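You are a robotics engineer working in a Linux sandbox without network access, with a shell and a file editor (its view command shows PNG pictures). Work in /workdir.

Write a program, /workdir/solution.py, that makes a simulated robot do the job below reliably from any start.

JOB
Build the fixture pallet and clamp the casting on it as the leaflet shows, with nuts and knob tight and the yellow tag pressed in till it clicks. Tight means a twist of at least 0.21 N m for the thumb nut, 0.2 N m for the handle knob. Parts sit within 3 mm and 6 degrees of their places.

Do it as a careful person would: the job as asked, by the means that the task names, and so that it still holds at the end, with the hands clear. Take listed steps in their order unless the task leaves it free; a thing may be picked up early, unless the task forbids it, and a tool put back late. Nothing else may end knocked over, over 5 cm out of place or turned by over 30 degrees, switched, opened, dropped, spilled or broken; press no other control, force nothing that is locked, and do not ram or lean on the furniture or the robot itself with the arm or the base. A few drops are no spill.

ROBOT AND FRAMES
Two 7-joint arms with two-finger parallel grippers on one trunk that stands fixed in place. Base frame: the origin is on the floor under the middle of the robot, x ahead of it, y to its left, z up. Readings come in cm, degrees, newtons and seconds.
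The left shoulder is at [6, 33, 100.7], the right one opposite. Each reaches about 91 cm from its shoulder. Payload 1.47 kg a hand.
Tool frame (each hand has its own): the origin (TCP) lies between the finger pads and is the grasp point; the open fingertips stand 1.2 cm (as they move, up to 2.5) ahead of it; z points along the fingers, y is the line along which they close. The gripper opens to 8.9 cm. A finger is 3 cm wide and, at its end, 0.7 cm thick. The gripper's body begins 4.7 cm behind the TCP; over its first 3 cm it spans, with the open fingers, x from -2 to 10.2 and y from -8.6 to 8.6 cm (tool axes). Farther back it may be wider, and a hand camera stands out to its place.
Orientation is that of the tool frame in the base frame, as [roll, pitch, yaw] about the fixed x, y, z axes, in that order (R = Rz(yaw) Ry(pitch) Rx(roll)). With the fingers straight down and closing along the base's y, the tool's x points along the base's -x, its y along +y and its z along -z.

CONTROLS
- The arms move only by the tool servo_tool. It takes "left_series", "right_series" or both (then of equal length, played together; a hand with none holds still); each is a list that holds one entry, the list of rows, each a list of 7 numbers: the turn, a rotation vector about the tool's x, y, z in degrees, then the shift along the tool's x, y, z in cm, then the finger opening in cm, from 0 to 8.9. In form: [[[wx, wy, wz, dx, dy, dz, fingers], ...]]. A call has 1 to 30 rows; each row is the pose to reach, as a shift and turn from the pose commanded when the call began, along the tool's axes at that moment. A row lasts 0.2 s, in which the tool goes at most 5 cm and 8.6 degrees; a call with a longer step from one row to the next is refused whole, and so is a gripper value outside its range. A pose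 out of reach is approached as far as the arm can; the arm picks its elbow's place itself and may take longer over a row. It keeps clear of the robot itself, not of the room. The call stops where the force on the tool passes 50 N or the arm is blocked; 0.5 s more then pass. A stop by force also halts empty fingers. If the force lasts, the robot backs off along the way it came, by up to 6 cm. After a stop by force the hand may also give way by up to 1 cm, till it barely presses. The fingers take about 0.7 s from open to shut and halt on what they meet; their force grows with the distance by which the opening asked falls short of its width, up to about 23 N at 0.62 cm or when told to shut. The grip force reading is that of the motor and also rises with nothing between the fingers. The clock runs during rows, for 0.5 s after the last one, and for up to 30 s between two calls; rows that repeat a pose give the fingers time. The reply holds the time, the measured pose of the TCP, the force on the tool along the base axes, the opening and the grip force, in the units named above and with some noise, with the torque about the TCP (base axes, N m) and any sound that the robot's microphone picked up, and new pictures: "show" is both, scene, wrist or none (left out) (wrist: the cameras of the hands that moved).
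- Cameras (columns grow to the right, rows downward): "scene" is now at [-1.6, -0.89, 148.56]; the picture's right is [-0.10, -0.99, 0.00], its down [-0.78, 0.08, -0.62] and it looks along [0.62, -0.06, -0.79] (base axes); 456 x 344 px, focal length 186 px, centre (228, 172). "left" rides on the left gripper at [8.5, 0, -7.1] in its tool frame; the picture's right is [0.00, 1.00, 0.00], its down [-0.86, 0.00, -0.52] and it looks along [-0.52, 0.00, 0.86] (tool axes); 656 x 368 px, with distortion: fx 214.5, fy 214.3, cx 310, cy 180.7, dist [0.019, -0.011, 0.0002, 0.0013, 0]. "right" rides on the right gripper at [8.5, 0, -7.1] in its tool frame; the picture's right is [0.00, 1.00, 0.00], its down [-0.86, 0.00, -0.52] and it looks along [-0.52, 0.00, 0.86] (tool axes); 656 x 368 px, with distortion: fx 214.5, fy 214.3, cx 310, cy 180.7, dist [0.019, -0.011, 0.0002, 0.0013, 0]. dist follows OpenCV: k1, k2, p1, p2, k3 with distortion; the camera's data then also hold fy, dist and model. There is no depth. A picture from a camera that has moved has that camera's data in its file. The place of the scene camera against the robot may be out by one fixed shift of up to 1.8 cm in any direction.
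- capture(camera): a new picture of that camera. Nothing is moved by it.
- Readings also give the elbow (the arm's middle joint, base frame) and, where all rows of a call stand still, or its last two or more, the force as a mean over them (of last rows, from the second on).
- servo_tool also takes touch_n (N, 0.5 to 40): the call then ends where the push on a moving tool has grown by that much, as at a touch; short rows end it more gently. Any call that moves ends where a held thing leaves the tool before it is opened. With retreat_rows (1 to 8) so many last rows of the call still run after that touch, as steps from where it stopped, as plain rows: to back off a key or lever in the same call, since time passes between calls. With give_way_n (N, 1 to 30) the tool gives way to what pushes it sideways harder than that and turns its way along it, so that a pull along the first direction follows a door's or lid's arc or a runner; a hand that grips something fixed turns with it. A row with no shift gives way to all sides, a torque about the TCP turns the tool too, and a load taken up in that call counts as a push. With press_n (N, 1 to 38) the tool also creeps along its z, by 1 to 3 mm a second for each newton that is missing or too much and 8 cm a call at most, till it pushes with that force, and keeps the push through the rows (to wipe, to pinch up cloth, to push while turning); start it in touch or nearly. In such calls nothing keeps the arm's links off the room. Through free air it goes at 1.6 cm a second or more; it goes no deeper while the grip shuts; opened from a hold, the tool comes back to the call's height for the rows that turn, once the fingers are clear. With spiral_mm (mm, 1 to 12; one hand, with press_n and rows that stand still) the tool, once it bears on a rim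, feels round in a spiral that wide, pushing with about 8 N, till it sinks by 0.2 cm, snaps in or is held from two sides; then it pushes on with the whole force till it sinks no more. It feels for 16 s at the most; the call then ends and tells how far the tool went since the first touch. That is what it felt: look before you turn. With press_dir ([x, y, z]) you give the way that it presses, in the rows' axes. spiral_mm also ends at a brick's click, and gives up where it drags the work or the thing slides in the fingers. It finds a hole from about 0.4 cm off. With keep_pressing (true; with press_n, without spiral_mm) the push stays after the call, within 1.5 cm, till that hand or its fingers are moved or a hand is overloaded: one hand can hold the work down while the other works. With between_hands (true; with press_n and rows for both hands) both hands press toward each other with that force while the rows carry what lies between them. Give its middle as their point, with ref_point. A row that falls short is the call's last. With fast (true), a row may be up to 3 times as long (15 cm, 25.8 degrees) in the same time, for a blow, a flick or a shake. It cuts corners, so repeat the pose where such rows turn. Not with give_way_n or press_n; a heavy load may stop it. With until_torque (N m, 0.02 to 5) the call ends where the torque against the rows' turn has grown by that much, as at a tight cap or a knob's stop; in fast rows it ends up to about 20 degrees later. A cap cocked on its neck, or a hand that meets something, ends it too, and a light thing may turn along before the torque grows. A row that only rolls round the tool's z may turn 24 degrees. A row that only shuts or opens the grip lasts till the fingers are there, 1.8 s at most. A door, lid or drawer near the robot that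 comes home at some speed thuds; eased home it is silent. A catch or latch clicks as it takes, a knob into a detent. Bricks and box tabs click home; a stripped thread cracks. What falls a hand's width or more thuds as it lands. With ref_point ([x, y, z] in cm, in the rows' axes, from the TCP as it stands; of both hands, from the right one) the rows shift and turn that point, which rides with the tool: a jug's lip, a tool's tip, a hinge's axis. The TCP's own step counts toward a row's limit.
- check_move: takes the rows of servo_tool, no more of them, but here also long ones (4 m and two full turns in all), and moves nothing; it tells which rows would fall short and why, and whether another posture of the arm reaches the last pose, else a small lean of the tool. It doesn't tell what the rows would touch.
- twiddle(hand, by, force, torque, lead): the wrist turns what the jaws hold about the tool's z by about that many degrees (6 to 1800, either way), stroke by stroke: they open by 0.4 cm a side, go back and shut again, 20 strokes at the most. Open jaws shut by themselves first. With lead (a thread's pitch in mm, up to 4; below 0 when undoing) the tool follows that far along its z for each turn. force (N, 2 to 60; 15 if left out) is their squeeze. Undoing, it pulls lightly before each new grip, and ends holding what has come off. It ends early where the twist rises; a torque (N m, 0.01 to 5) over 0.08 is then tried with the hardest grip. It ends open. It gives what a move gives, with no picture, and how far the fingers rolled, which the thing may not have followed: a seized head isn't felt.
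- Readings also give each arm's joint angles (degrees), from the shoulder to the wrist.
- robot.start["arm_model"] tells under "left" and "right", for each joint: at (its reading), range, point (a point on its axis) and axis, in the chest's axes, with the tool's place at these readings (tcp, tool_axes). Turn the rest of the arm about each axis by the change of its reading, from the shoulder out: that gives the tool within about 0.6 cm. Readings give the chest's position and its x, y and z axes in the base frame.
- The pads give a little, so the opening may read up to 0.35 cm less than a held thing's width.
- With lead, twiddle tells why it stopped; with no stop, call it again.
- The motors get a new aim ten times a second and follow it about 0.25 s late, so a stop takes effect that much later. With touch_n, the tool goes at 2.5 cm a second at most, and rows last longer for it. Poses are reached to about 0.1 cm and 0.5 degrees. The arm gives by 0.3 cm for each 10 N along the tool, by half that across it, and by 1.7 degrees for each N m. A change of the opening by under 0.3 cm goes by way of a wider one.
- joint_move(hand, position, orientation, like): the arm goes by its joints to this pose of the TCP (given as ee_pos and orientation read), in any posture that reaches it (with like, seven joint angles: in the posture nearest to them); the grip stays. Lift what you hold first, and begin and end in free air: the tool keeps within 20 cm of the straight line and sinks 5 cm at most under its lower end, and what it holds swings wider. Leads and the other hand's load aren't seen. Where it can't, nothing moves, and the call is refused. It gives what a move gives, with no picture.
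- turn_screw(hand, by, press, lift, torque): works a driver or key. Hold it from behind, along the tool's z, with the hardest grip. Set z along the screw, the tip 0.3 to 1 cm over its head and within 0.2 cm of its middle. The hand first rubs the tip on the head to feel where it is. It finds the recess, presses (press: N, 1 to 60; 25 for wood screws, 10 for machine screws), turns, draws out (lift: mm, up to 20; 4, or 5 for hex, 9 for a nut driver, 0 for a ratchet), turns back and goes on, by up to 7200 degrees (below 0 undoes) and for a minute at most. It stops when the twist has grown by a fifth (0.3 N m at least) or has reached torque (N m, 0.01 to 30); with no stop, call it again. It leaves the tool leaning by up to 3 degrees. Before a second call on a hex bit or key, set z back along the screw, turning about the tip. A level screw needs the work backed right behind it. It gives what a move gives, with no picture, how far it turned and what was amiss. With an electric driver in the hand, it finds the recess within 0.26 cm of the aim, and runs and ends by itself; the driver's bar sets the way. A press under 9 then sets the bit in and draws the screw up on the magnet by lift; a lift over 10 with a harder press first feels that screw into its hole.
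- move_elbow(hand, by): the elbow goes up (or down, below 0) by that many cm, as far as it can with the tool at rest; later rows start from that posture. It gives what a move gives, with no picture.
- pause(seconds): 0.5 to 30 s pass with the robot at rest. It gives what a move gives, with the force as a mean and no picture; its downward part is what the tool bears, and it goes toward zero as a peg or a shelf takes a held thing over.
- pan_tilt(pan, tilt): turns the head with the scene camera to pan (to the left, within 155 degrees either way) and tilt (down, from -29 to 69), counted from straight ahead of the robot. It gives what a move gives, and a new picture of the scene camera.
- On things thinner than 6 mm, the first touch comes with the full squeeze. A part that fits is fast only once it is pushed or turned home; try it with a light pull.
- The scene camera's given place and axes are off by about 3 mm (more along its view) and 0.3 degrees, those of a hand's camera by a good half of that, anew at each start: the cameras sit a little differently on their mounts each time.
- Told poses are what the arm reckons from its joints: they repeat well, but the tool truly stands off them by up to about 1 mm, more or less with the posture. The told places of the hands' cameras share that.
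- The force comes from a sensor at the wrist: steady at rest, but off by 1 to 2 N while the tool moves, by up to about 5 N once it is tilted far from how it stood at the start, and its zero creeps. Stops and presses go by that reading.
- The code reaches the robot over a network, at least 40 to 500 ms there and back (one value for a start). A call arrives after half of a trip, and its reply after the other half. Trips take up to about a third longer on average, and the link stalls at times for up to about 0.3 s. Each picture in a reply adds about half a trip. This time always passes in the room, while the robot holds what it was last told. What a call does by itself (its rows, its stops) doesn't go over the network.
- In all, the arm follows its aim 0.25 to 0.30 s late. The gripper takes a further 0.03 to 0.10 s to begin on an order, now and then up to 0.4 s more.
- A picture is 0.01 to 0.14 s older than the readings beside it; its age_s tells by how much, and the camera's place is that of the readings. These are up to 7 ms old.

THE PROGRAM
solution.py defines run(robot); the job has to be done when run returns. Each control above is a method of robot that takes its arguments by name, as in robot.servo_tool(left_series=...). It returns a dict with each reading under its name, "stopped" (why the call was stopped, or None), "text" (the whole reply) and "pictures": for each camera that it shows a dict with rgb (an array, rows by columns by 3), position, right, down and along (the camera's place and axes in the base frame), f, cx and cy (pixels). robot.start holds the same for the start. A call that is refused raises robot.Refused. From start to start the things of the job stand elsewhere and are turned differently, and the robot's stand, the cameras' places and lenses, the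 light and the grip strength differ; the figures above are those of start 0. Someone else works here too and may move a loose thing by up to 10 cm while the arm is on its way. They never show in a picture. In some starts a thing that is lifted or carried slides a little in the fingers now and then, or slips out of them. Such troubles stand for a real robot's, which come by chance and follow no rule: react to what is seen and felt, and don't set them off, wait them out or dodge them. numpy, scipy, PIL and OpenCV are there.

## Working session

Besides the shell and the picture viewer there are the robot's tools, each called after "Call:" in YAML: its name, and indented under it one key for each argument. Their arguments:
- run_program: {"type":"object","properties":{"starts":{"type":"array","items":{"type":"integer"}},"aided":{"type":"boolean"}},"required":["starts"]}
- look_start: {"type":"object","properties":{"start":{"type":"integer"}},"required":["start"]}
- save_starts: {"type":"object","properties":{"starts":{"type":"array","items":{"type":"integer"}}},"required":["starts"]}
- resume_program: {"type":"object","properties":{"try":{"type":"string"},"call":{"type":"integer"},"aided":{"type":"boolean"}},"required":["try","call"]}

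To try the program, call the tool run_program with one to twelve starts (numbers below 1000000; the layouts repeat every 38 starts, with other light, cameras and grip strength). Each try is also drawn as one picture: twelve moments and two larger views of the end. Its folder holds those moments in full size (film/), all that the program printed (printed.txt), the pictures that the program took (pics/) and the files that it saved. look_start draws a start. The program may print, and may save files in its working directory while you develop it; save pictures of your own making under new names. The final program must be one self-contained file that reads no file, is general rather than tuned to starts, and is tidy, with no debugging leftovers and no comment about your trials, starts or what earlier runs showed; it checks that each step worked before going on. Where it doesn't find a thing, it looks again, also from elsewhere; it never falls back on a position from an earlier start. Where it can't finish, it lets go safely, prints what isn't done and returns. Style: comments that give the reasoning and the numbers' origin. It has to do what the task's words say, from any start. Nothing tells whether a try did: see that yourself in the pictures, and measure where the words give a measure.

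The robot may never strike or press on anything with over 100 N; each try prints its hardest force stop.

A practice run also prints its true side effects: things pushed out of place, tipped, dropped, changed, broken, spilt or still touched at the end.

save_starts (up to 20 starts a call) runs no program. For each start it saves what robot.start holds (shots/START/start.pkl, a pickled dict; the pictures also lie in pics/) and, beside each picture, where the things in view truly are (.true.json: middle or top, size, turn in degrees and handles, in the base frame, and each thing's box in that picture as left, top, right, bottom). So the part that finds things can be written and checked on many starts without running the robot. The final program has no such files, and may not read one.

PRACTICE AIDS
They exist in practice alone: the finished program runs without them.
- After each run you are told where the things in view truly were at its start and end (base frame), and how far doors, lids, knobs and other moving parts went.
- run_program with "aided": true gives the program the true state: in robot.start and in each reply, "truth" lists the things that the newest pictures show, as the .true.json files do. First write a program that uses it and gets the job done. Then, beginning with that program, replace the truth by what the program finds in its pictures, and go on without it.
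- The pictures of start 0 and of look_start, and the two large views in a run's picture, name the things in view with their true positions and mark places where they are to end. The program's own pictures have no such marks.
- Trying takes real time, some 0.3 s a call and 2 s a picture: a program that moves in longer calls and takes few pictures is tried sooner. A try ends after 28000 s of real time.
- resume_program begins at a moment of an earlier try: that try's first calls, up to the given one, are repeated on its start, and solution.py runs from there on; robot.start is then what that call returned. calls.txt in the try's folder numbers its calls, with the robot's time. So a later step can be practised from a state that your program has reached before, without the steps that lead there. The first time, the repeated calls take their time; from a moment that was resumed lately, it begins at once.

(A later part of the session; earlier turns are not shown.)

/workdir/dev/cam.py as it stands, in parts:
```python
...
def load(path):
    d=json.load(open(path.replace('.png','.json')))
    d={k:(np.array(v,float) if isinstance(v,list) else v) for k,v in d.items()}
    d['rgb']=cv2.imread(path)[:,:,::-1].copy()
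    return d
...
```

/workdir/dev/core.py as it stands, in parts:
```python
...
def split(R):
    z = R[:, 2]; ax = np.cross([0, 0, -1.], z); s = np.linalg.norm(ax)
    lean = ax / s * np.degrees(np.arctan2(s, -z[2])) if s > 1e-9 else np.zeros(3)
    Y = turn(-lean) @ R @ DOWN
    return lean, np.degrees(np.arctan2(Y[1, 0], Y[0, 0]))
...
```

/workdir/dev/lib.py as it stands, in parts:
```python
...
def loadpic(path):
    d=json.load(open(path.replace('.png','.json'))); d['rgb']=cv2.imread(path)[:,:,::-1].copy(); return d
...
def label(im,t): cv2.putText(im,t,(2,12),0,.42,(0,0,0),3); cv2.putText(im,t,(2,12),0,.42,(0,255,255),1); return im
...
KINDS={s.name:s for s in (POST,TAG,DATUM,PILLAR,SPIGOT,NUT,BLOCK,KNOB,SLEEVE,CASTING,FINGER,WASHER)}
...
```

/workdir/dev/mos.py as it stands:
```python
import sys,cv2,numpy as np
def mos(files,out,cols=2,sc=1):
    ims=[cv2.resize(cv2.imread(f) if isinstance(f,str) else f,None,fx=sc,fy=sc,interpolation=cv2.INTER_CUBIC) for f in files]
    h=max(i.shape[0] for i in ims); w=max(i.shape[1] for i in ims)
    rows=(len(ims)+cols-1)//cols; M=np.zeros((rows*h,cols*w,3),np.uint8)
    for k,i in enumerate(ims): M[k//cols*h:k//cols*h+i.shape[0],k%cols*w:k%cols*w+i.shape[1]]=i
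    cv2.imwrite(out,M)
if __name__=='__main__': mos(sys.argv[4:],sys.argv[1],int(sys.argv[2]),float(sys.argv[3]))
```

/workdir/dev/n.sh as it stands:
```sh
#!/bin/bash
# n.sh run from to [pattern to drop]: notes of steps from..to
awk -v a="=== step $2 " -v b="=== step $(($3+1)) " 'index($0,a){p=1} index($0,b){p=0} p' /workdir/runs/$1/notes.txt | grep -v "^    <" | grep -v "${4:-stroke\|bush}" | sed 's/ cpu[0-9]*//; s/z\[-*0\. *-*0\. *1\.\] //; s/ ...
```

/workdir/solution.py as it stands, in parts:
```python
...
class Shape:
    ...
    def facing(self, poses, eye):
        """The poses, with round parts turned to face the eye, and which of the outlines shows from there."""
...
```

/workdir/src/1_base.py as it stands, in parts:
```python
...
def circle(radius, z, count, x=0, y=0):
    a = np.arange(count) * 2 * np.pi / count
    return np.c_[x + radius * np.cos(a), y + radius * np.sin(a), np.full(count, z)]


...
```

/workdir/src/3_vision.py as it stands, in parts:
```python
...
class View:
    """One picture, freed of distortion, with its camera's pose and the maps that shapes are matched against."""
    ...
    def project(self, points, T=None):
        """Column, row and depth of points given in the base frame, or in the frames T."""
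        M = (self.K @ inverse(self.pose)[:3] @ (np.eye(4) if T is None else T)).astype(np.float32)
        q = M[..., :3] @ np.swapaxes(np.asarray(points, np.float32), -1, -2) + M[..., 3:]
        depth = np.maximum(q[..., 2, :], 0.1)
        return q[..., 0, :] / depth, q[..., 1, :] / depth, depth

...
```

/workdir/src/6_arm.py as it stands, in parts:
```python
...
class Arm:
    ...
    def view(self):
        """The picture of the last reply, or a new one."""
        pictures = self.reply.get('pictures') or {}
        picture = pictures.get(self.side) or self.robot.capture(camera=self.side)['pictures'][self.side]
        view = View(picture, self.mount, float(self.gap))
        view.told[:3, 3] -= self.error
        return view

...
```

```bash
cd /workdir; cat > dev/c.sh <<'EOF'
#!/bin/bash
# c.sh run from to: calls
sed -n "$2,$3p" /workdir/runs/$1/calls.log | sed "s/ real=[0-9]*//; s/_series//; s/servo_tool //; s/ j=\[[^]]*\]//; s/-0\.0\([],]\)/0\1/g; s/\.0\([],]\)/\1/g; s/,//g; s/'//g; s/rows last//; s/the force on the tool changed by as much as was asked/touch/; s/ (\(left\|right\) hand)//; s/stopped in row/STOP/" | cut -c1-${4:-210}
EOF
chmod +x dev/c.sh; dev/n.sh 013_start8 4 4; dev/c.sh 013_start8 224 234; cat runs/013_start*/calls.log | sed 's/.*j=\[[^]]*\]//; s/[0-9.]\+//g' | sort | uniq -c | sort -rn | head -12 | cut -c1-200
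```

```text
[218 457s] === step 4 tag real 516
[218 457s] plan <tag [ 58.22 -11.39 74.85] yaw 0 m0.81> right cost 2.0 True lean 0->0 w 2.4 hold [0 0 2.49] goal [47.55 7.15 77.46]
[219 462s] snap23 tag look 0.76 was 0.81 [-0.02 0.09 0 ]
[219 462s] plan <tag [ 58.21 -11.3 74.85] yaw 0 m0.81> right cost 1.6 True lean 0->0 w 2.4 hold [0 0 2.49] goal [47.55 7.15 77.46]
[223 470s] gripped 2.39 [-0.05 0.11 0.01]
[223 470s] snap24 tag hold 0.51 [0 0 0.] 0.51 0.54 [ 0.05 0 0 ] 0.0 0.63 [ 0.11 0 -0.07] -5.2
[225 477s] snap25 tag hold 0.50 [0 0 0.] 0.5 0.5 [0 0 0.02] 0.0 0.55 [ 0.24 0 -0.23] -3.3
[227 481s] peck [0 0.] left -0.04 of 0.60 [0.01 0.03] [-0.2 1.2 0.9]
[229 486s] press 15 [ 0.02 0.06 -0.17 0 ] 
[230 489s] press 25 [ 0.02 0.07 -0.18 0 ] 
[231 492s] press 35 [ 0.03 0.07 -0.18 0 ] 
[231 492s] the tag did not click
[234 497s] snap26 tag seated 0.45 [ 0.02 -0.18 0.23] 0.0
[234 497s] fitted tag -0.04 0.23
224 t=472.5 {right: 3 [0 0 0 0 0.01 -1.5 0]} p=[58.27 -11.28 78.85] o=[179.9 0.1 -90.4] F=[0.2 -0.5 0.1] T=[0.09 0.04 -0.01] gap=2.39 
225 t=476.8 {right: 16 [0.06 0.13 -45.4 -18.3 10.81 -5.13 0] show: wrist} p=[47.48 7.02 83.95] o=[180 -0.1 -44.6] F=[0.1 -0.7 0.1] T=[0.12 0.03 -0.01] gap=2.39 
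226 t=479.0 {right: 4 [0 -0.1 0.4 0.03 -0.13 3.06 0]} p=[47.66 7.07 80.89] o=[-180 -0.1 -45.1] F=[0.2 -0.5 0] T=[0.08 0.03 0] gap=2.39 
227 t=480.9 {right: 4 [0 0 0 0 0 1.03 0] touch_n: 5} p=[47.61 7.12 79.9] o=[-179.9 0 -45.1] F=[-0.2 1.2 0.9] T=[0.15 0.05 -0.01] gap=2.39 
228 t=483.4 {right: 9 [0 0 0 0 0 1.3 0] touch_n: 15} p=[47.63 7.15 79.77] o=[179.9 0.2 -45.1] F=[0.8 0.8 0.7] T=[0.06 0.17 0.02] gap=2.39 heard: snap | STOP 8: touch; the commanded pose now lies on the rows lin
229 t=485.8 {right: 9 [0 0 0 -0.08 -0.04 1.22 0] touch_n: 15} p=[47.63 7.15 79.77] o=[179.8 0.2 -45] F=[1.1 0.6 0.3] T=[0.04 0.21 0.03] gap=2.39 STOP 7: touch; the commanded pose now lies on the rows line as fa
230 t=488.9 {right: 9 [0 0 0 0 0 1.2 0] touch_n: 25} p=[47.63 7.15 79.76] o=[-180 0.2 -45.1] F=[0.2 -0.1 0.1] T=[0.13 0.08 0.02] gap=2.39 STOP 9: touch; the commanded pose now lies on the rows line as far along
231 t=491.6 {right: 8 [0 0 0 0 0 1.18 0] touch_n: 35} p=[47.64 7.15 79.76] o=[-180 0.3 -45] F=[-8.5 -5.9 21.9] T=[-0.07 0.32 0.04] gap=2.39 
232 t=493.4 {right: 1 [0 0 0 0 0 0 3.19]} p=[47.64 7.13 79.75] o=[180 0.4 -45] F=[0.2 -0.5 0.2] T=[0.09 0.04 -0.01] gap=3.16 
233 t=495.5 {right: 5 [0 0 0 0.02 0 -8.88 3.19]} p=[47.65 7.04 87.52] o=[179.7 0 -45] F=[0.4 -0.8 0.1] T=[0.13 0.05 0.01] gap=3.16 
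234 t=497.1 {right: 1 [0 0 0 0 0 0 8.9] show: wrist} p=[47.65 7.05 87.47] o=[179.7 0 -45] F=[0.2 -0.7 0.1] T=[0.13 0.04 0.01] gap=8.87 
   1854  
    357  stopped in row  (right hand): the force on the tool changed by as much as was asked; the commanded pose now lies on the row's line, as far along as the tool got
    182  stopped in row  (left hand): the force on the tool changed by as much as was asked; the commanded pose now lies on the row's line, as far along as the tool got
     16  stopped in row  (right hand): the torque grew by the amount asked; the commanded pose is now the measured one
     15  stopped in row  (left hand): the torque grew by the amount asked; the commanded pose is now the measured one
      4  t= real= pan_tilt {'pan': , 'tilt': }  
      1  stopped in row  (right hand): the held thing left the tool; the commanded pose is now the measured one
      1  heard: snap | stopped in row  (right hand): the force on the tool changed by as much as was asked; the commanded pose now lies on the row's line, as far along as the tool got
      1  heard: snap
      1  heard: pop
```

```bash
cd /workdir; dev/n.sh 013_start8 14 15; dev/c.sh 013_start8 598 609; echo; dev/n.sh 013_start4 4 4 | awk 'NR<10 || NR>40'; dev/c.sh 013_start4 43 46
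```

```text
[590 1287s] === step 14 finger real 2150
[590 1287s] plan <finger [ 50.11 -44.95 74.5 ] yaw 50 m0.73> right cost 3.5 True lean 15->15 w 1.8 hold [-1. 0 2.2] goal [66.59 7.81 86.61]
[592 1298s] snap71 finger look 0.82 was 0.73 [-0.04 0.04 0 ]
[594 1307s] second look <finger [ 50.11 -44.93 74.5 ] yaw 49 m0.78>
[594 1307s] snap72 finger second 0.78
[594 1307s] snap73 finger second 0.78
[594 1307s] plan <finger [ 50.11 -44.93 74.5 ] yaw 49 m0.78> right cost 3.5 True lean 15->15 w 1.8 hold [-1. 0 2.2] goal [66.59 7.81 86.61]
[596 1316s] snap74 finger look 0.83 was 0.78 [-0.04 -0.01 0 ]
[596 1316s] plan <finger [ 50.07 -44.94 74.5 ] yaw 50 m0.78> right cost 3.0 True lean 15->15 w 1.8 hold [-1. 0 2.2] goal [66.59 7.81 86.61]
[600 1324s] gripped 1.8 [-0.05 -0.03 -0.08]
[600 1324s] snap75 finger hold 0.61 [ 0.48 0 -0.76] 0.28 0.4 [0.08 0 0 ] 0.0 0.61 [ 0.48 0 -0.76] -11.3
[602 1333s] snap76 finger hold 0.33 [ 0 0 0.33] 0.2 0.33 [ 0 0 0.33] 0.0 0.39 [0.01 0 0.54] 7.9
[605 1338s] peck [0 0.] left 1.88 of 2.65 [ 0.01 -0.01] [ 0.1 -1.4 -0.9]
[609 1345s] snap77 finger seated 0.35 [-0.2 -0.24 1.8 ] 0.1
[610 1350s] snap78 finger seated 0.23 [0.26 0.01 0.16] 3.2
[610 1350s] fitted finger 1.84 None
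[610 1350s] === step 15 finger real 2233
[610 1350s] plan <finger [ 45.98 -12.4 74.5 ] yaw -177 m0.70> right cost 3.2 True lean 30->30 w 4.8 hold [1. 0 1.98] goal [49.31 -5.92 86.61]
[612 1359s] snap79 finger look 0.73 was 0.70 [-0.06 -0.03 0 ]
[612 1359s] plan <finger [ 45.92 -12.44 74.5 ] yaw -177 m0.70> right cost 2.7 True lean 30->30 w 4.8 hold [1. 0 1.98] goal [49.31 -5.92 86.61]
[615 1366s] gripped 4.8 [ 0.04 0.04 -0.05]
[615 1366s] snap80 finger hold 0.55 [0.82 0 0.33] 0.15 -0.05 [ 0.33 0 0 ] 0.0 0.55 [0.82 0 0.33] 20.6
[618 1378s] snap81 finger hold 0.92 [ 0.5 0 -0.94] 0.15 0.38 [ 0 0 -0.43] 0.0 0.92 [ 0.5 0 -0.94] 2.1
[621 1383s] peck [0 0.] left 1.97 of 2.65 [-0.03 0.03] [-0.5 -1.2 -1.3]
[626 1392s] snap82 finger seated -0.41 [ 0.04 -0.01 1.68] 8.3
[627 1396s] snap83 finger seated -0.51 [ 0.31 -0.05 -1.82] 2.3
[627 1396s] fitted finger 1.85 None
598 t=1320.2 {right: 1 [-0.09 -0.1 -0.41 0.04 0.07 0.01 3.2]} p=[49.78 -45.3 79.35] o=[-179.7 -15.1 -129.8] F=[0.3 -0.4 -0.9] T=[0.02 0.08 -0.03] gap=3.16 
599 t=1322.3 {right: 5 [0 0 0 -0.65 0.01 2.39 3.2] touch_n: 7} p=[49.76 -45.3 76.8] o=[-179.8 -15.1 -129.8] F=[0.2 -0.7 -0.9] T=[0.07 0.06 -0.04] gap=3.16 
600 t=1323.7 {right: 1 [0 0 0 0 0 0 0] show: wrist} p=[49.75 -45.29 76.83] o=[-179.8 -15.1 -129.8] F=[0.1 -0.5 -0.5] T=[0.05 0.08 -0.03] gap=1.8 
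601 t=1325.7 {right: 3 [0 0 0 0.39 -0.01 -1.45 0]} p=[49.85 -45.29 78.35] o=[-179.7 -15.1 -129.8] F=[0.3 -0.8 -1.5] T=[0.09 0.09 -0.04] gap=1.8 
602 t=1332.8 {right: 30 [59.47 1.28 -157.36 -45.84 20.89 -29.14 0] show: wrist} p=[66.71 7.97 94.62] o=[-179.7 -26.5 38.4] F=[0.8 -0.8 -1.3] T=[0.12 0.06 0.06] gap=1.8 
603 t=1334.8 {right: 3 [-0.27 -0.17 -0.07 -0.86 0.08 1.99 0]} p=[66.89 8.02 92.51] o=[179.8 -26.1 38.6] F=[0.8 -0.7 -1.4] T=[0.12 0.06 0.06] gap=1.8 
604 t=1336.7 {right: 7 [0 0 0 -1.38 -0.01 2.82 0] touch_n: 5} p=[66.86 7.98 91.32] o=[179.9 -26 38.6] F=[0.2 -1.2 -0.9] T=[0.11 0.09 0.06] gap=1.8 STOP 5: touch; the commanded pose now lies on the rows line as 
605 t=1338.2 {right: 4 [0 0 0 -0.9 0.01 1.72 0] touch_n: 5} p=[66.86 7.98 91.33] o=[179.9 -26.1 38.6] F=[0.1 -1.4 -0.9] T=[0.11 0.1 0.06] gap=1.8 STOP 3: touch; the commanded pose now lies on the rows line as f
606 t=1340.3 {right: 7 [0 0 0 -0.84 -0.01 1.72 0] touch_n: 12} p=[66.82 7.97 91.29] o=[179.8 -26.4 38.6] F=[-0.2 -1.4 -0.6] T=[0.1 0.11 0.06] gap=1.8 STOP 5: touch; the commanded pose now lies on the rows line 
607 t=1341.9 {right: 1 [0 0 0 0 0 0 2.6]} p=[66.84 8.01 91.28] o=[180 -26.3 38.6] F=[0.7 -0.8 -0.9] T=[0.15 0.06 0.06] gap=2.57 
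608 t=1343.4 {right: 2 [0 0 0 0.98 0.01 -2 2.6]} p=[66.84 7.92 93.52] o=[180 -26.3 38.6] F=[0.7 -0.8 -1.1] T=[0.15 0.04 0.07] gap=2.57 
609 t=1345.0 {right: 1 [0 0 0 0 0 0 8.9] show: wrist} p=[66.84 7.97 93.54] o=[180 -26.4 38.6] F=[0.6 -0.7 -0.7] T=[0.11 0.05 0.05] gap=8.83 

[77 196s] === step 4 tag real 222
[77 196s] plan <tag [56.63 -1.16 74.85] yaw 0 m0.82> right cost 3.5 True lean 45->45 w 2.4 hold [-1.21 0 2.4 ] goal [52.67 17.19 77.44]
[78 200s] snap18 tag look 0.80 was 0.82 [0.04 0.05 0 ]
[78 200s] plan <tag [56.67 -1.11 74.85] yaw 0 m0.82> right cost 3.2 True lean 45->45 w 2.4 hold [-1.21 0 2.4 ] goal [52.67 17.19 77.44]
[82 206s] gripped 2.39 [0 -0.06 -0.01]
[82 206s] snap19 tag hold 0.29 [0 0 0.] 0.29 0.31 [ 0.01 0 0 ] 0.0 0.42 [-0.05 0 0.5 ] 4.9
[84 213s] snap20 tag hold 0.69 [-0.05 0 0.68] 0.37 0.53 [0 0 0.43] 0.0 0.69 [-0.05 0 0.68] 4.3
[87 217s] peck [0 0.] left 0.77 of 0.60 [ 0.15 -0.07] [ 0.9 -0.7 2.2]
[89 220s] peck [ 0.08 -0.02] left 0.79 of 0.60 [ 0.13 -0.09] [2.8 0.2 1.2]
[177 324s] peck [-0.02 -0.24] left 0.77 of 0.60 [ 0.11 -0.17] [0.4 2.8 1.2]
[180 328s] peck [ 0.06 -0.23] left 0.78 of 0.60 [ 0.12 -0.15] [-1.7 1.8 2. ]
[182 330s] peck [ 0.14 -0.2 ] left 0.78 of 0.60 [ 0.15 -0.12] [-1.9 1.8 2. ]
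[184 332s] peck [ 0.2 -0.14] left 0.78 of 0.60 [ 0.16 -0.11] [-2.7 0.3 2.6]
[184 332s] MISHAP the tag does not go in
[189 341s] seek <tag [58.76 21.86 74.85] yaw 0 m0.59>
[189 341s] plan <tag [58.76 21.86 74.85] yaw 0 m0.59> left cost inf 
[189 341s] MISHAP there is no way to grip the tag
[193 345s] plan <tag [58.76 21.86 74.85] yaw 0 m0.59> left cost inf 
[193 345s] MISHAP there is no way to grip the tag
[197 349s] plan <tag [58.76 21.86 74.85] yaw 0 m0.59> left cost inf 
[197 349s] MISHAP there is no way to grip the tag
[197 349s] CRASH Traceback (most recent call last):
 File "solution.py", line 1820, in run
 job.fit_part(left[0])
 ~~~~~~~~~~~~^^^^^^^^^
 File "solution.py", line 1759, in fit_part
 plan = self.fetch(planner, things)
 File "solution.py", line 1528, in fetch
 self.make_room(things)
 ~~~~~~~~~~~~~~^^^^^^^^
 File "solution.py", line 1553, in make_room
 raise Mishap(f'there is no way to grip the {things[0].shape.name}')
<run_path>.Mishap: there is no way to grip the tag

During handling of the above exception, another exception occurred:

Traceback (most recent call last):
 File "solution.py", line 1936, in run
 _run(Spy(robot))
 ~~~~^^^^^^^^^^^^
 File "solution.py", line 1824, in run
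 note('MISHAP', mishap) # dev
 ~~~~^^^^^^^^^^^^^^^^^^
 File "solution.py", line 1875, in note
 raise SystemError('too many mishaps')
SystemError: too many mishaps

[197 349s] END real 497.63
43 t=122.0 {right: 1 [0 0 0 0 0 0 0] show: wrist} p=[57.78 -37.45 78.32] o=[179.8 15 0] F=[-0.4 0.2 -0.7] T=[0 0.01 -0.01] gap=2.08 
44 t=123.4 {right: 3 [0 0 0 -0.39 0.01 -1.45 0]} p=[57.84 -37.41 79.79] o=[179.8 15 -0.1] F=[0 0 -1.9] T=[0 0.01 -0.02] gap=2.08 
45 t=125.5 {right: 28 [-40.5 7 -171.89 -5.2 -47.31 -11.5 0]} p=[57.85 -36.84 89.38] o=[-179.2 14.6 2.6] F=[-0.2 0.7 -0.7] T=[-0.03 -0.01 -0.02] gap=0.0 STOP 8: the held thing left the tool; the commanded pose i
46 t=126.3 {left: 1 [0 0 0 0 0 0 8.9]} p=[36.22 46.17 107.82] o=[179.7 -0.1 -0.3] F=[0.1 0 0.1] T=[0 0.01 -0.01] gap=8.88 
```

```bash
cd /workdir; grep -n "heard" runs/013*/calls.log | cut -c1-60; cat >> dev/lib.py <<'EOF'
def snaps(run):
    run=run if run.startswith('/') else '/workdir/runs/'+run
    js=[(f,json.load(open(f))) for f in sorted(glob.glob(run+'/pics/*.json')) if 'true' not in f and 'scene' not in f]
    P=np.array([d['position'] for f,d in js]); A=np.array([d['along'] for f,d in js]); out=[]
    with open(run+'/snaps.pkl','rb') as f:
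        while True:
            try: s=pickle.load(f)
            except EOFError: break
            s['run']=run; s['shape']=KINDS[s['shape']]
            e=np.linalg.norm(P-s['told'][:3,3]-0*P,axis=1)*0+np.linalg.norm(A-s['told'][:3,2],axis=1)*100
            side=np.array(['left' in f for f,_ in js]); st=pickle.load(open(sorted(glob.glob(run+'/state*.pkl'))[0],'rb'))['arms']
            err=np.where(side[:,None],st['left'][1],st['right'][1])
            e=e+np.linalg.norm(P-err-s['told'][:3,3],axis=1)
            s['file']=js[e.argmin()][0].replace('.json','.png'); s['side']='left' if side[e.argmin()] else 'right'; out.append(s)
    return out
def snapview(s):
    v=View(loadpic(s['file'])); v.told,v.mount=s['told'],s['mount']; v.free=v.open=cv2.imdecode(s['free'],0); return v
def draw2(shape,Ts,view,size=320,gamma=.7,margin=.5):
    T=Ts[0]; u,v,d=view.project(T[None,:3,3]); half=(shape.radius*1.15+margin)*view.K[0,0]/d[0]
    s=size/2/half; A=np.array([[s,0,size/2-s*u[0]],[0,s,size/2-s*v[0]]])
    im=cv2.warpAffine(view.rgb[:,:,::-1],A,(size,size),flags=cv2.INTER_CUBIC); im=(255*(im/255.)**gamma).astype(np.uint8)
    for T,col in zip(Ts,((0,255,0),(255,0,255),(255,255,0))):
        if T is None: continue
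        TT,E=shape.facing(T[None],view.eye); E=shape.outlines[E]; u,v,_=view.project(E[...,:3],TT); vis=np.abs(E[...,3:]).sum(-1)
        for a,b,w in zip(u[0],v[0],vis[0]):
            if w: cv2.circle(im,(int((a*s+A[0,2])*16),int((b*s+A[1,2])*16)),14,col,-1,cv2.LINE_AA,4)
    return im
EOF
cat > dev/v.py <<'EOF'
"""v.py run:k,k,k ... : prior green, fit magenta"""
from lib import *
ims=[]
for a in sys.argv[1:]:
    run,ks=a.split(':'); S=snaps(run)
    for k in ks.split(','):
        s=S[int(k)]; ims.append(label(draw2(s['shape'],[s['prior'],s['T']] if s['prior'] is not None else [s['T']],snapview(s)),f"{run[9:]}:{k} {s['text'][:34]}"))
mos(ims,'/tmp/v.png',min(5,len(ims)))
EOF
grep -h "snap" runs/013_start8/notes.txt | grep "knob\|snap[0-3] " | cut -c1-170; grep -h "snap" runs/013_start23/notes.txt | grep "spigot\|casting" | cut -c1-170; dev/n.sh 013_start8 0 0 | grep peck | awk '{print $7}' | tr '\n' ' '; echo;  dev/n.sh 013_start8 10 10 | grep peck | awk '{print $7}' | tr '\n' ' '; echo;  dev/n.sh 013_start23 7 7 | grep peck | awk '{print $7}' | tr '\n' ' '; dev/n.sh 013_start23 13 13 | grep -v "File\|\^" | head -12
```

```text
runs/013_start23/calls.log:133:133 t=353.9 real=405 servo_to
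runs/013_start23/calls.log:134:134 t=356.0 real=408 servo_to
runs/013_start8/calls.log:228:228 t=483.4 real=550 servo_too
[13 68s cpu20]   snap0 rest post look 0.51 was 0.74 [-0.07  0.03  0.  ]
[17 77s cpu21]   snap1 rest post hold 0.55 [-0.49  0.    0.54] 0.29 0.35 [ 0.1 -0.   0. ] 0.0 0.55 [-0.49  0.    0.54] 1.7
[19 85s cpu21]   snap2 rest post hold 0.38 [-0.    0.    0.06] 0.26 0.38 [-0.    0.    0.06] 0.0 0.44 [ 0.15 -0.   -0.06] -0.7
[135 275s cpu22]   snap3 rest post hold 0.58 [ 0.29 -0.   -0.13] 0.15 -0.01 [-0.    0.   -0.02] 0.0 0.58 [ 0.29 -0.   -0.13] -16.1
[358 809s cpu38]   snap50 handle knob look 0.51 was 0.44 [0.06 0.01 0.  ]
[362 817s cpu38]   snap51 handle knob hold 0.39 [ 0.13 -0.   -0.  ] 0.28 0.39 [ 0.13 -0.   -0.  ] 0.0 0.48 [ 0.35 -0.   -0.13] -5.1
[364 825s cpu39]   snap52 handle knob hold 0.55 [ 0.   -0.    0.05] 0.51 0.55 [ 0.   -0.    0.05] 0.0 0.67 [-0.1  0.   0.2] -2.3
[479 1005s cpu40]   snap53 handle knob hold 0.56 [-0.    0.   -0.13] 0.37 0.56 [-0.    0.   -0.13] 0.0 0.71 [-0.14  0.    0.06] -2.0
[490 1029s cpu40]   snap54 handle knob look 0.48 was 0.44 [0.08 0.05 0.  ]
[494 1037s cpu41]   snap55 handle knob hold 0.15 [0. 0. 0.] 0.15 0.18 [ 0.15  0.   -0.  ] 0.0 0.22 [ 0.43  0.   -0.22] -2.0
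[496 1045s cpu41]   snap56 handle knob hold 0.60 [ 0.3   0.   -0.01] 0.15 0.45 [0.   0.   0.19] 0.0 0.6 [ 0.3   0.   -0.01] -3.0
[547 1167s cpu41]   snap57 handle knob seated 0.70 [ 0.05 -0.02  0.06] 0.0
[165 441s cpu42]   snap49 locating spigot look 0.93 was 0.90 [-0.01 -0.01  0.  ]
[169 448s cpu42]   snap50 locating spigot hold 0.43 [-0.81  0.    0.54] 0.23 0.25 [ 0.03  0.   -0.  ] 0.0 0.43 [-0.81  0.    0.54] -3.3
[171 456s cpu42]   snap51 locating spigot hold 0.52 [ 0.21 -0.    0.24] 0.24 0.25 [-0.    0.   -0.01] 0.0 0.52 [ 0.21 -0.    0.24] -17.8
[281 599s cpu43]   snap52 locating spigot hold 0.42 [0. 0. 0.] 0.42 0.45 [ 0.   -0.   -0.32] 0.0 0.42 [ 0.26  0.   -0.92] 11.7
[286 608s cpu44]   snap53 locating spigot hold 0.74 [ 0.31  0.   -1.33] 0.23 0.28 [ 0.   -0.   -0.28] 0.0 0.74 [ 0.31  0.   -1.33] -0.4
[296 623s cpu44]   snap54 locating spigot look 0.84 was 0.90 [ 0.06 -0.    0.  ]
[299 628s cpu45]   snap55 locating spigot hold 0.61 [-0.03  0.   -0.  ] 0.54 0.61 [-0.03  0.   -0.  ] 0.0 0.63 [-0.01 -0.   -0.06] 0.1
[301 633s cpu45]   snap56 locating spigot hold 0.74 [-0.    0.   -0.05] 0.68 0.74 [-0.    0.   -0.05] 0.0 0.75 [ 0.02  0.   -0.08] -0.3
[311 648s cpu45]   snap57 locating spigot seated 0.83 [-0.04 -0.01  0.19] 0.0
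[470 1013s cpu55]   snap79 casting look 0.99 was 1.01 [-0.01 -0.04  0.  ]
[480 1029s cpu55]   snap80 casting look 0.97 was 1.01 [-0.   -0.04  0.  ]
1.69 1.68 1.70 1.70 1.70 1.70 left 1.69 1.70 1.69 1.72 1.71 left 1.71 1.71 1.69 left left ] 1.70 1.68 1.70 1.69 1.71 1.72 1.71 1.72 1.70 1.71 1.71 1.70 1.69 left left left left 1.68 0.02 
0.74 0.75 0.74 0.80 0.86 left left 0.84 0.82 0.80 0.87 0.86 0.88 0.86 0.83 left left left 0.80 0.73 0.75 0.73 0.81 left 1.00 0.98 0.98 left 0.99 0.97 0.92 left ] left left 0.78 left 0.69 
4.18 4.12 4.13 left 4.15 4.12 4.13 4.09 4.13 4.15 left left ] 4.13 4.14 4.13 4.12 4.11 left 4.12 4.14 4.16 4.16 left left left left 4.53 4.53 4.48 4.50 4.51 4.48 4.10 4.11 4.10 4.10 3.49 0.02 [468 1005s] === step 13 casting real 1650
[468 1005s] plan <casting [59.29 44.37 75.7 ] yaw 25 m1.01> left cost 1.3 True lean 0->0 w 1.6 hold [ 0 -9.55 1.75] goal [53.03 5.95 84.4 ]
[470 1013s] snap79 casting look 0.99 was 1.01 [-0.01 -0.04 0 ]
[470 1013s] plan <casting [59.28 44.33 75.7 ] yaw 26 m1.01> left cost 1.1 True lean 0->0 w 1.6 hold [ 0 -9.55 1.75] goal [53.03 5.95 84.4 ]
[474 1020s] gripped 1.99 [ 0.01 -0.04 -0.09]
[475 1022s] MISHAP the fingers did not close well on the casting
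[479 1027s] plan <casting [59.28 44.33 75.7 ] yaw 26 m1.01> left cost 1.1 True lean 0->0 w 1.6 hold [ 0 -9.55 1.75] goal [53.03 5.95 84.4 ]
[480 1029s] snap80 casting look 0.97 was 1.01 [0 -0.04 0 ]
[480 1029s] plan <casting [59.27 44.29 75.7 ] yaw 27 m1.01> left cost 1.1 True lean 0->0 w 1.6 hold [ 0 -9.55 1.75] goal [53.03 5.95 84.4 ]
[483 1035s] gripped 2.13 [-0.05 -0.04 0 ]
[484 1036s] MISHAP the fingers did not close well on the casting
[484 1036s] CRASH Traceback (most recent call last):
```

```bash
cd /workdir/dev; python v.py 013_start8:1,2,51,52,75,76,80,81 013_start4:19,20 013_start23:50,51,53,79 013_start12:15; ./n.sh 013_start23 4 4 | cut -c1-120; ./c.sh 013_start23 130 135 190
```

```text
[103 295s] === step 4 tag real 332
[103 295s] plan <tag [55.17 -6.14 74.85] yaw 0 m0.83> right cost 1.8 True lean 0->0 w 2.4 hold [-0.5 0 2.49] goal [42.63
[105 304s] snap35 tag look 0.78 was 0.83 [0.01 0.04 0 ]
[105 304s] plan <tag [55.18 -6.1 74.85] yaw 0 m0.83> right cost 1.3 True lean 0->0 w 2.4 hold [-0.5 0 2.49] goal [42.63 
[109 311s] gripped 2.42 [0.07 0.03 0.01]
[109 311s] snap36 tag hold 0.79 [ 0.24 0 -0.15] 0.51 0.61 [ 0.1 0 0 ] 0.0 0.79 [ 0.24 0 -0.15] -5.5
[112 322s] snap37 tag hold 0.62 [0 0 0.14] 0.31 0.62 [0 0 0.14] 0.0 0.62 [-0.13 0 0.32] 6.2
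[115 327s] peck [0 0.] left 0.43 of 0.60 [ 0.01 -0.03] [ 0.3 -0.4 0.3]
[118 331s] peck [-0.04 0.07] left 0.55 of 0.60 [0.01 0.15] [0.7 0.6 0.7]
[121 335s] peck [-0.08 0 ] left 0.42 of 0.60 [-0.01 -0.06] [ 1.5 -0.6 0.3]
[125 340s] peck [-0.04 -0.07] left 0.28 of 0.60 [ 0.07 -0.14] [ 0.8 -0.7 0.1]
[129 346s] peck [ 0.04 -0.07] left -0.03 of 0.60 [ 0.08 -0.17] [ 0.9 -0.6 0.1]
[131 350s] press 15 [ 0.08 -0.12 -0.11 0 ] 
[132 353s] press 25 [ 0.1 -0.1 -0.15 0 ] 
[133 354s] press 35 [ 0.1 -0.1 -0.15 0 ] 
[133 354s] the tag did not click
[136 359s] snap38 tag seated 0.81 [-0.06 0.16 0.54] 0.0
[138 368s] snap39 tag seated 0.82 [ 0.03 -0.04 0.06] 0.0
[138 368s] fitted tag -0.03 0.06
130 t=348.1 {right: 9 [0 0 0 -0.12 0 1.29 0] touch_n: 15} p=[42.52 12.34 79.82] o=[-179.9 -5.3 120.1] F=[0.1 -0.2 0.9] T=[-0.08 0.03 0.01] gap=2.42 STOP 8: touch; the commanded pose now lies
131 t=350.3 {right: 9 [0 0 0 -0.09 0.01 1.28 0] touch_n: 15} p=[42.51 12.36 79.82] o=[-179.9 -5.1 120.1] F=[0.1 -0.2 1.5] T=[-0.07 0.07 0.02] gap=2.42 STOP 7: touch; the commanded pose now l
132 t=352.9 {right: 9 [0 0 0 -0.12 0 1.25 0] touch_n: 25} p=[42.53 12.38 79.78] o=[-179.9 -5.1 120] F=[-8.1 -7.5 22.8] T=[-0.52 0.09 -0.07] gap=2.42 
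133 t=353.9 {right: 1 [0 0 0 0 0 0 0] touch_n: 35} p=[42.53 12.38 79.78] o=[-180 -5 120] F=[-8.5 -7.6 23] T=[-0.56 -0.03 0] gap=2.42 heard: snap
134 t=356.0 {right: 1 [0 0 0 0 0 0 3.22]} p=[42.5 12.36 79.83] o=[-180 -5 120.1] F=[0.4 0.1 0.1] T=[-0.02 0.06 0.01] gap=3.25 heard: pop
135 t=357.8 {right: 5 [0 0 0 0.85 0 -8.88 3.22]} p=[42.52 12.34 87.48] o=[179.9 -5.4 120.1] F=[0.2 0.6 0] T=[-0.11 0.04 0.01] gap=3.25 
```

View /tmp/v.png

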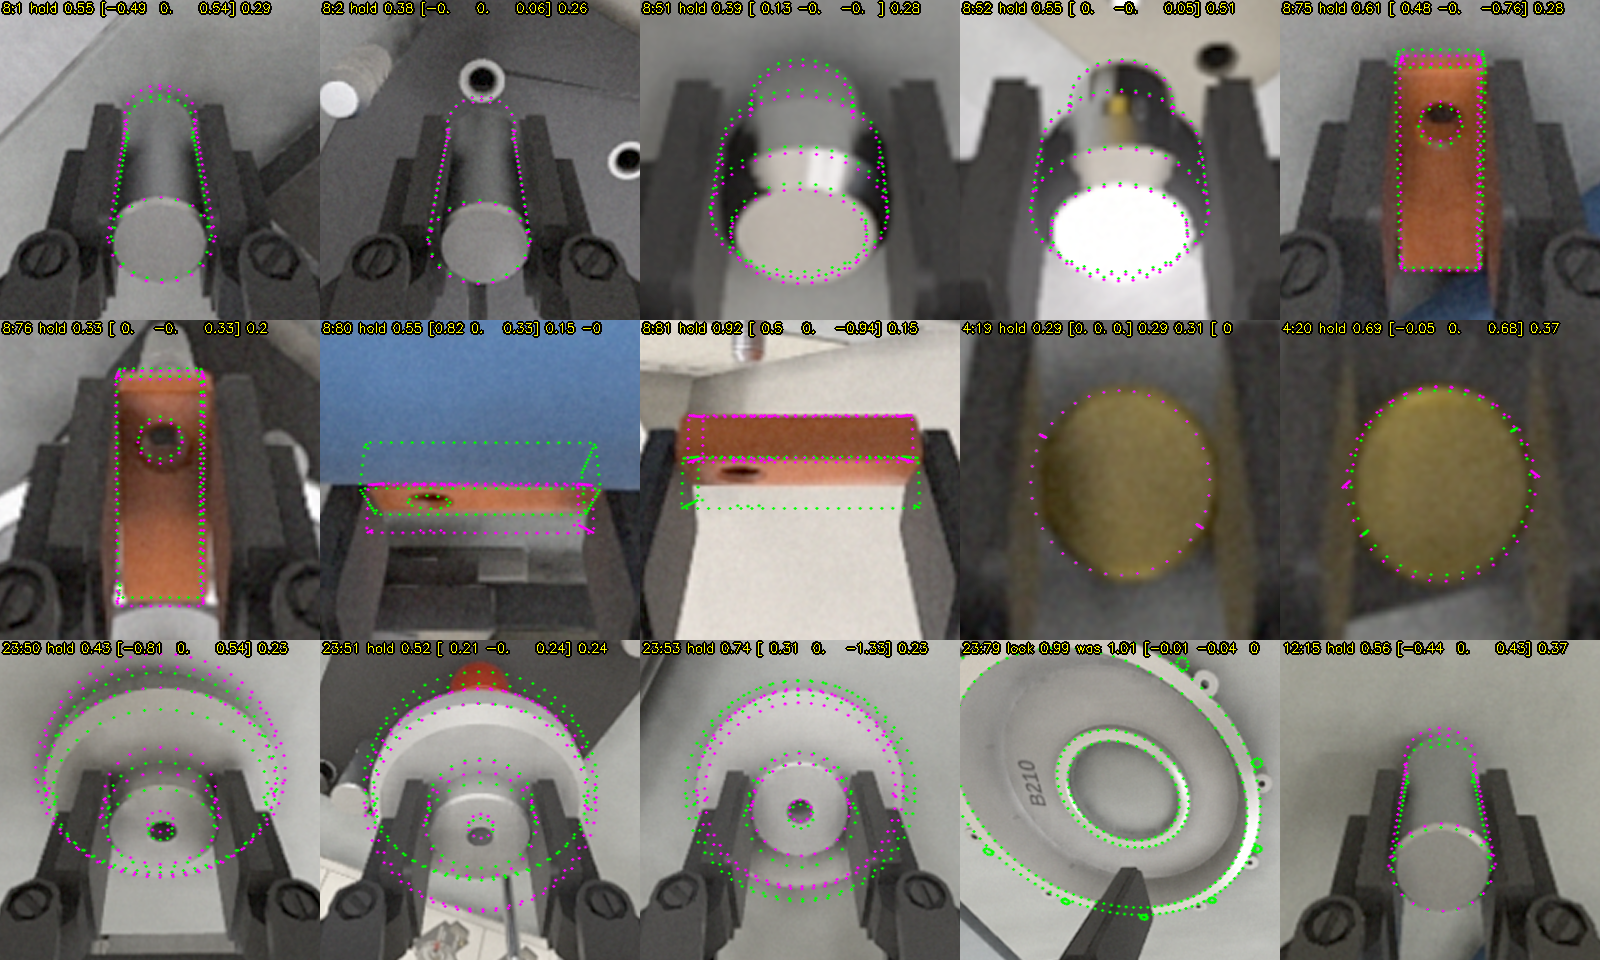

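```bash
cd /workdir/dev; ./n.sh 013_start8 18 18 | cut -c1-140 | head -22; ./c.sh 013_start8 664 672 150; ./c.sh 013_start23 79 83 170; ./n.sh 013_start23 3 3 | cut -c1-150 | head -9;  ./n.sh 013_start8 9 9 | cut -c1-140
```

```text
[655 1474s] === step 18 nut real 2417
[655 1474s] plan <nut [ 42.97 -45.03 74.8 ] yaw 0 m0.58> right cost 2.6 True lean 30->30 w 2.75 hold [-0.65 0 2.23] goal [67.45 8.5 88.41]
[656 1478s] snap94 nut look 0.85 was 0.58 [ 0.01 -0.03 0 ]
[656 1478s] plan <nut [ 42.98 -45.06 74.8 ] yaw 0 m0.58> right cost 2.3 True lean 30->30 w 2.75 hold [-0.65 0 2.23] goal [67.45 8.5 88.41]
[660 1485s] gripped 2.73 [ 0.07 -0.01 0.02]
[660 1485s] snap95 nut hold 0.62 [0 0 0.] 0.62 0.65 [0.03 0 0 ] 0.0 0.74 [ 0.05 0 0.13] -8.9
[662 1493s] snap96 nut hold 0.48 [0 0 0.] 0.48 0.49 [0 0 0.07] 0.0 0.56 [ 0.1 0 -0.04] -8.6
[665 1499s] peck [0 0.] left 0.75 of 1.15 [0.05 0.01] [ 0.8 -0.4 0 ]
[669 1506s] thread turned 100 push 1.0 then -0.3 pull -2.7 [-0.01 0.18 0.73 0 ]
[675 1519s] thread turned 100 push 0.4 then -0.7 pull -3.0 [0 0.15 0.75 0 ]
[681 1532s] thread turned 100 push 0.3 then -0.9 pull -3.0 [0.01 0.13 0.75 0 ]
[687 1545s] thread turned 100 push 0.9 then -0.5 pull -2.7 [0.01 0.14 0.79 0 ]
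[690 1552s] MISHAP the nut does not take the thread
[694 1560s] snap97 nut hold 0.59 [0 0 0.22] 0.48 0.59 [0 0 0.22] 0.0 0.69 [ 0.16 0 -0.07] -7.9
[701 1572s] plan <nut [55.2 25.58 74.8 ] yaw -105 m0.58> left cost 1.0 True lean 0->0 w 2.75 hold [0 0 2.07] goal [67.45 8.5 88.41]
[703 1582s] snap98 nut look 0.77 was 0.58 [-0.02 -0.04 0 ]
[703 1582s] plan <nut [55.17 25.54 74.8 ] yaw -105 m0.58> left cost 0.9 True lean 0->0 w 2.75 hold [0 0 2.07] goal [67.45 8.5 88.41]
[707 1591s] gripped 2.79 [-0.01 0.06 -0.01]
[707 1591s] snap99 nut hold 0.64 [-0.06 0 0 ] 0.55 0.64 [-0.06 0 0 ] 0.0 0.66 [-0.38 0 0.31] 1.6
[709 1597s] snap100 nut hold 0.51 [ 0 0 0.06] 0.46 0.51 [ 0 0 0.06] 0.0 0.62 [-0.36 0 0.45] 9.0
[712 1602s] peck [0 0.] left 0.81 of 1.15 [0.06 0.01] [0.1 0.5 0.6]
[717 1613s] thread turned 200 push 3.7 then 1.8 pull -1.8 [0.16 0.15 0.73 0 ]
664 t=1497.0 {right: 6 [0 0 0 -0.81 0 1.39 0] touch_n: 5} p=[67.35 7.88 91.39] o=[-179.9 -30.3 74.9] F=[1 -0.3 -0.1] T=[0.1 0.07 0.07] gap=2.73 STOP 5
665 t=1498.7 {right: 3 [0 0 0 -0.36 0.03 0.75 0] touch_n: 5} p=[67.35 7.88 91.39] o=[-179.9 -30.3 74.9] F=[0.8 -0.4 0] T=[0.11 0.04 0.05] gap=2.73 STO
666 t=1500.0 {right: 1 [0 0 0 -0.07 0 0.11 0]} p=[67.34 7.88 91.39] o=[-180 -30.3 74.9] F=[3.4 0.6 0.7] T=[0.11 0.08 0.06] gap=2.73 
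667 t=1503.6 {right: 13 [-50.45 0.15 86.34 0.73 -0.67 0.46 0] until_torque: 0.15} p=[66.87 8.94 91.36] o=[179.8 -30.3 -25] F=[0.6 -1.1 1] T=[0.17 -0.0
668 t=1504.8 {right: 1 [0 0 0 0.07 0 -0.11 0]} p=[66.87 8.93 91.36] o=[179.8 -30.3 -24.9] F=[2.2 0.6 -0.3] T=[0.18 -0.12 0.09] gap=2.73 
669 t=1506.0 {right: 1 [0 0 0 0.11 0 -0.19 0]} p=[66.87 8.93 91.36] o=[179.8 -30.3 -24.8] F=[3 1.2 -2.7] T=[0.2 -0.16 0.09] gap=2.73 
670 t=1509.8 {right: 13 [50.45 -0.15 -86.34 0.7 0.73 0.41 0]} p=[67.35 7.89 91.41] o=[-180 -30 75.1] F=[6.7 3.7 -2.9] T=[0.05 0.05 0.01] gap=2.73 
671 t=1511.7 {right: 7 [0 0 0 -0.62 0 1.06 0] touch_n: 4} p=[67.32 7.89 91.41] o=[-179.9 -30 75.3] F=[1.5 -0.4 0.1] T=[0.09 0.1 0.06] gap=2.73 STOP 4:
672 t=1513.0 {right: 1 [0 0 0 -0.07 0 0.11 0]} p=[67.32 7.86 91.41] o=[-180 -30.1 75.3] F=[1.7 1.4 1.1] T=[0.1 0.09 0.05] gap=2.73 
79 t=236.2 {right: 3 [0 0 0 0.39 0 -1.45 0]} p=[76.74 -23.25 78.34] o=[-179.9 -15.1 19.3] F=[-1 -0.8 -1.7] T=[0.12 -0.15 0.04] gap=2.06 
80 t=242.0 {right: 25 [-24.1 -3.16 106.66 -25.71 -11.39 -9.26 0] show: wrist} p=[47.27 -21.51 80.59] o=[-180 -10.5 -89.8] F=[-0.6 0.6 -1.6] T=[-0.08 -0.06 0.01] gap=2.06 
81 t=243.7 {right: 3 [-0.04 -0.2 0.2 -0.43 -0.01 2.35 0]} p=[47.39 -21.45 78.61] o=[-180 -10.7 -90.5] F=[-3.8 -0.7 9.6] T=[-0.41 0.05 -0.08] gap=2.03 
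82 t=244.7 {right: 1 [0.09 -0.4 -0.49 -0.01 0.11 0.41 0]} p=[47.36 -21.41 78.51] o=[-179.8 -10.1 -90.2] F=[-3.5 0.1 14.6] T=[-0.41 0.08 -0.05] gap=2.03 
83 t=245.7 {right: 1 [-0.16 0.2 -0.2 0.05 0.08 0.32 0]} p=[47.38 -21.41 78.51] o=[-179.8 -10.1 -89.9] F=[-3.2 0.2 18.3] T=[-0.27 0.09 -0.11] gap=2.03 
[71 210s] === step 3 post real 235
[71 210s] plan <post [ 76.64 -23.62 74.95] z[0.94 0.34 0 ] yaw 20 m0.60> right cost 7.2 False lean 15->15 w 2.1 hold [-0.77 0 1.79] goal [ 47.31 -21.6
[72 216s] snap22 post look 0.54 was 0.60 [-0.12 0.23 0 ]
[73 221s] second look <post [ 76.67 -23.7 74.95] z[0.95 0.31 0 ] yaw 18 m0.64>
[73 221s] snap23 post second 0.64
[73 221s] snap24 post second 0.64
[73 221s] plan <post [ 76.67 -23.7 74.95] z[0.95 0.31 0 ] yaw 18 m0.64> right cost 7.0 False lean 15->15 w 2.1 hold [-0.77 0 1.79] goal [ 47.31 -21.66
[74 227s] snap25 post look 0.55 was 0.64 [-0.17 0.35 0 ]
[74 227s] plan <post [ 76.51 -23.35 74.95] z[0.94 0.33 0 ] yaw 19 m0.64> right cost 6.6 False lean 15->15 w 2.1 hold [-0.77 0 1.79] goal [ 47.31 -21.6
[334 753s] === step 9 handle block real 1127
[334 753s] plan <handle block [47.22 35.23 75.1 ] yaw 61 m0.76> left cost 2.2 True lean 15->15 w 4.8 hold [1. 0 1.88] goal [42.75 0.95 78.01
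[336 763s] snap46 handle block look 0.69 was 0.76 [ 0.08 -0.01 0 ]
[336 763s] plan <handle block [47.3 35.22 75.1 ] yaw 62 m0.76> left cost 1.7 True lean 15->15 w 4.8 hold [1. 0 1.88] goal [42.75 0.95 78.01]
[339 770s] gripped 4.8 [0 -0.06 0.02]
[339 770s] snap47 handle block hold 0.43 [0 0 0.] 0.43 0.44 [ 0.02 0 0 ] 0.0 0.5 [ 0.06 0 -0.06] -0.3
[341 779s] snap48 handle block hold 0.59 [ 0.08 0 -0.16] 0.32 0.42 [0 0 -0.14] 0.0 0.59 [ 0.08 0 -0.16] -0.8
[344 784s] peck [0 0.] left 2.67 of 3.05 [0 0.01] [ 0.1 1.5 -0.6]
[347 789s] peck [ 0 -0.08] left 2.70 of 3.05 [0.15 0 ] [ 0 1.2 -1.7]
[350 793s] peck [ 0.07 -0.04] left 2.74 of 3.05 [0.16 0.01] [ 0.2 0.1 -2.9]
[353 798s] peck [0.07 0.04] left 2.61 of 3.05 [0.1 0.11] [ 0.3 0 -3.4]
[357 804s] snap49 handle block seated 0.93 [-0.05 0.03 -0.19] 0.1
[357 804s] fitted handle block 2.62 -0.19
```

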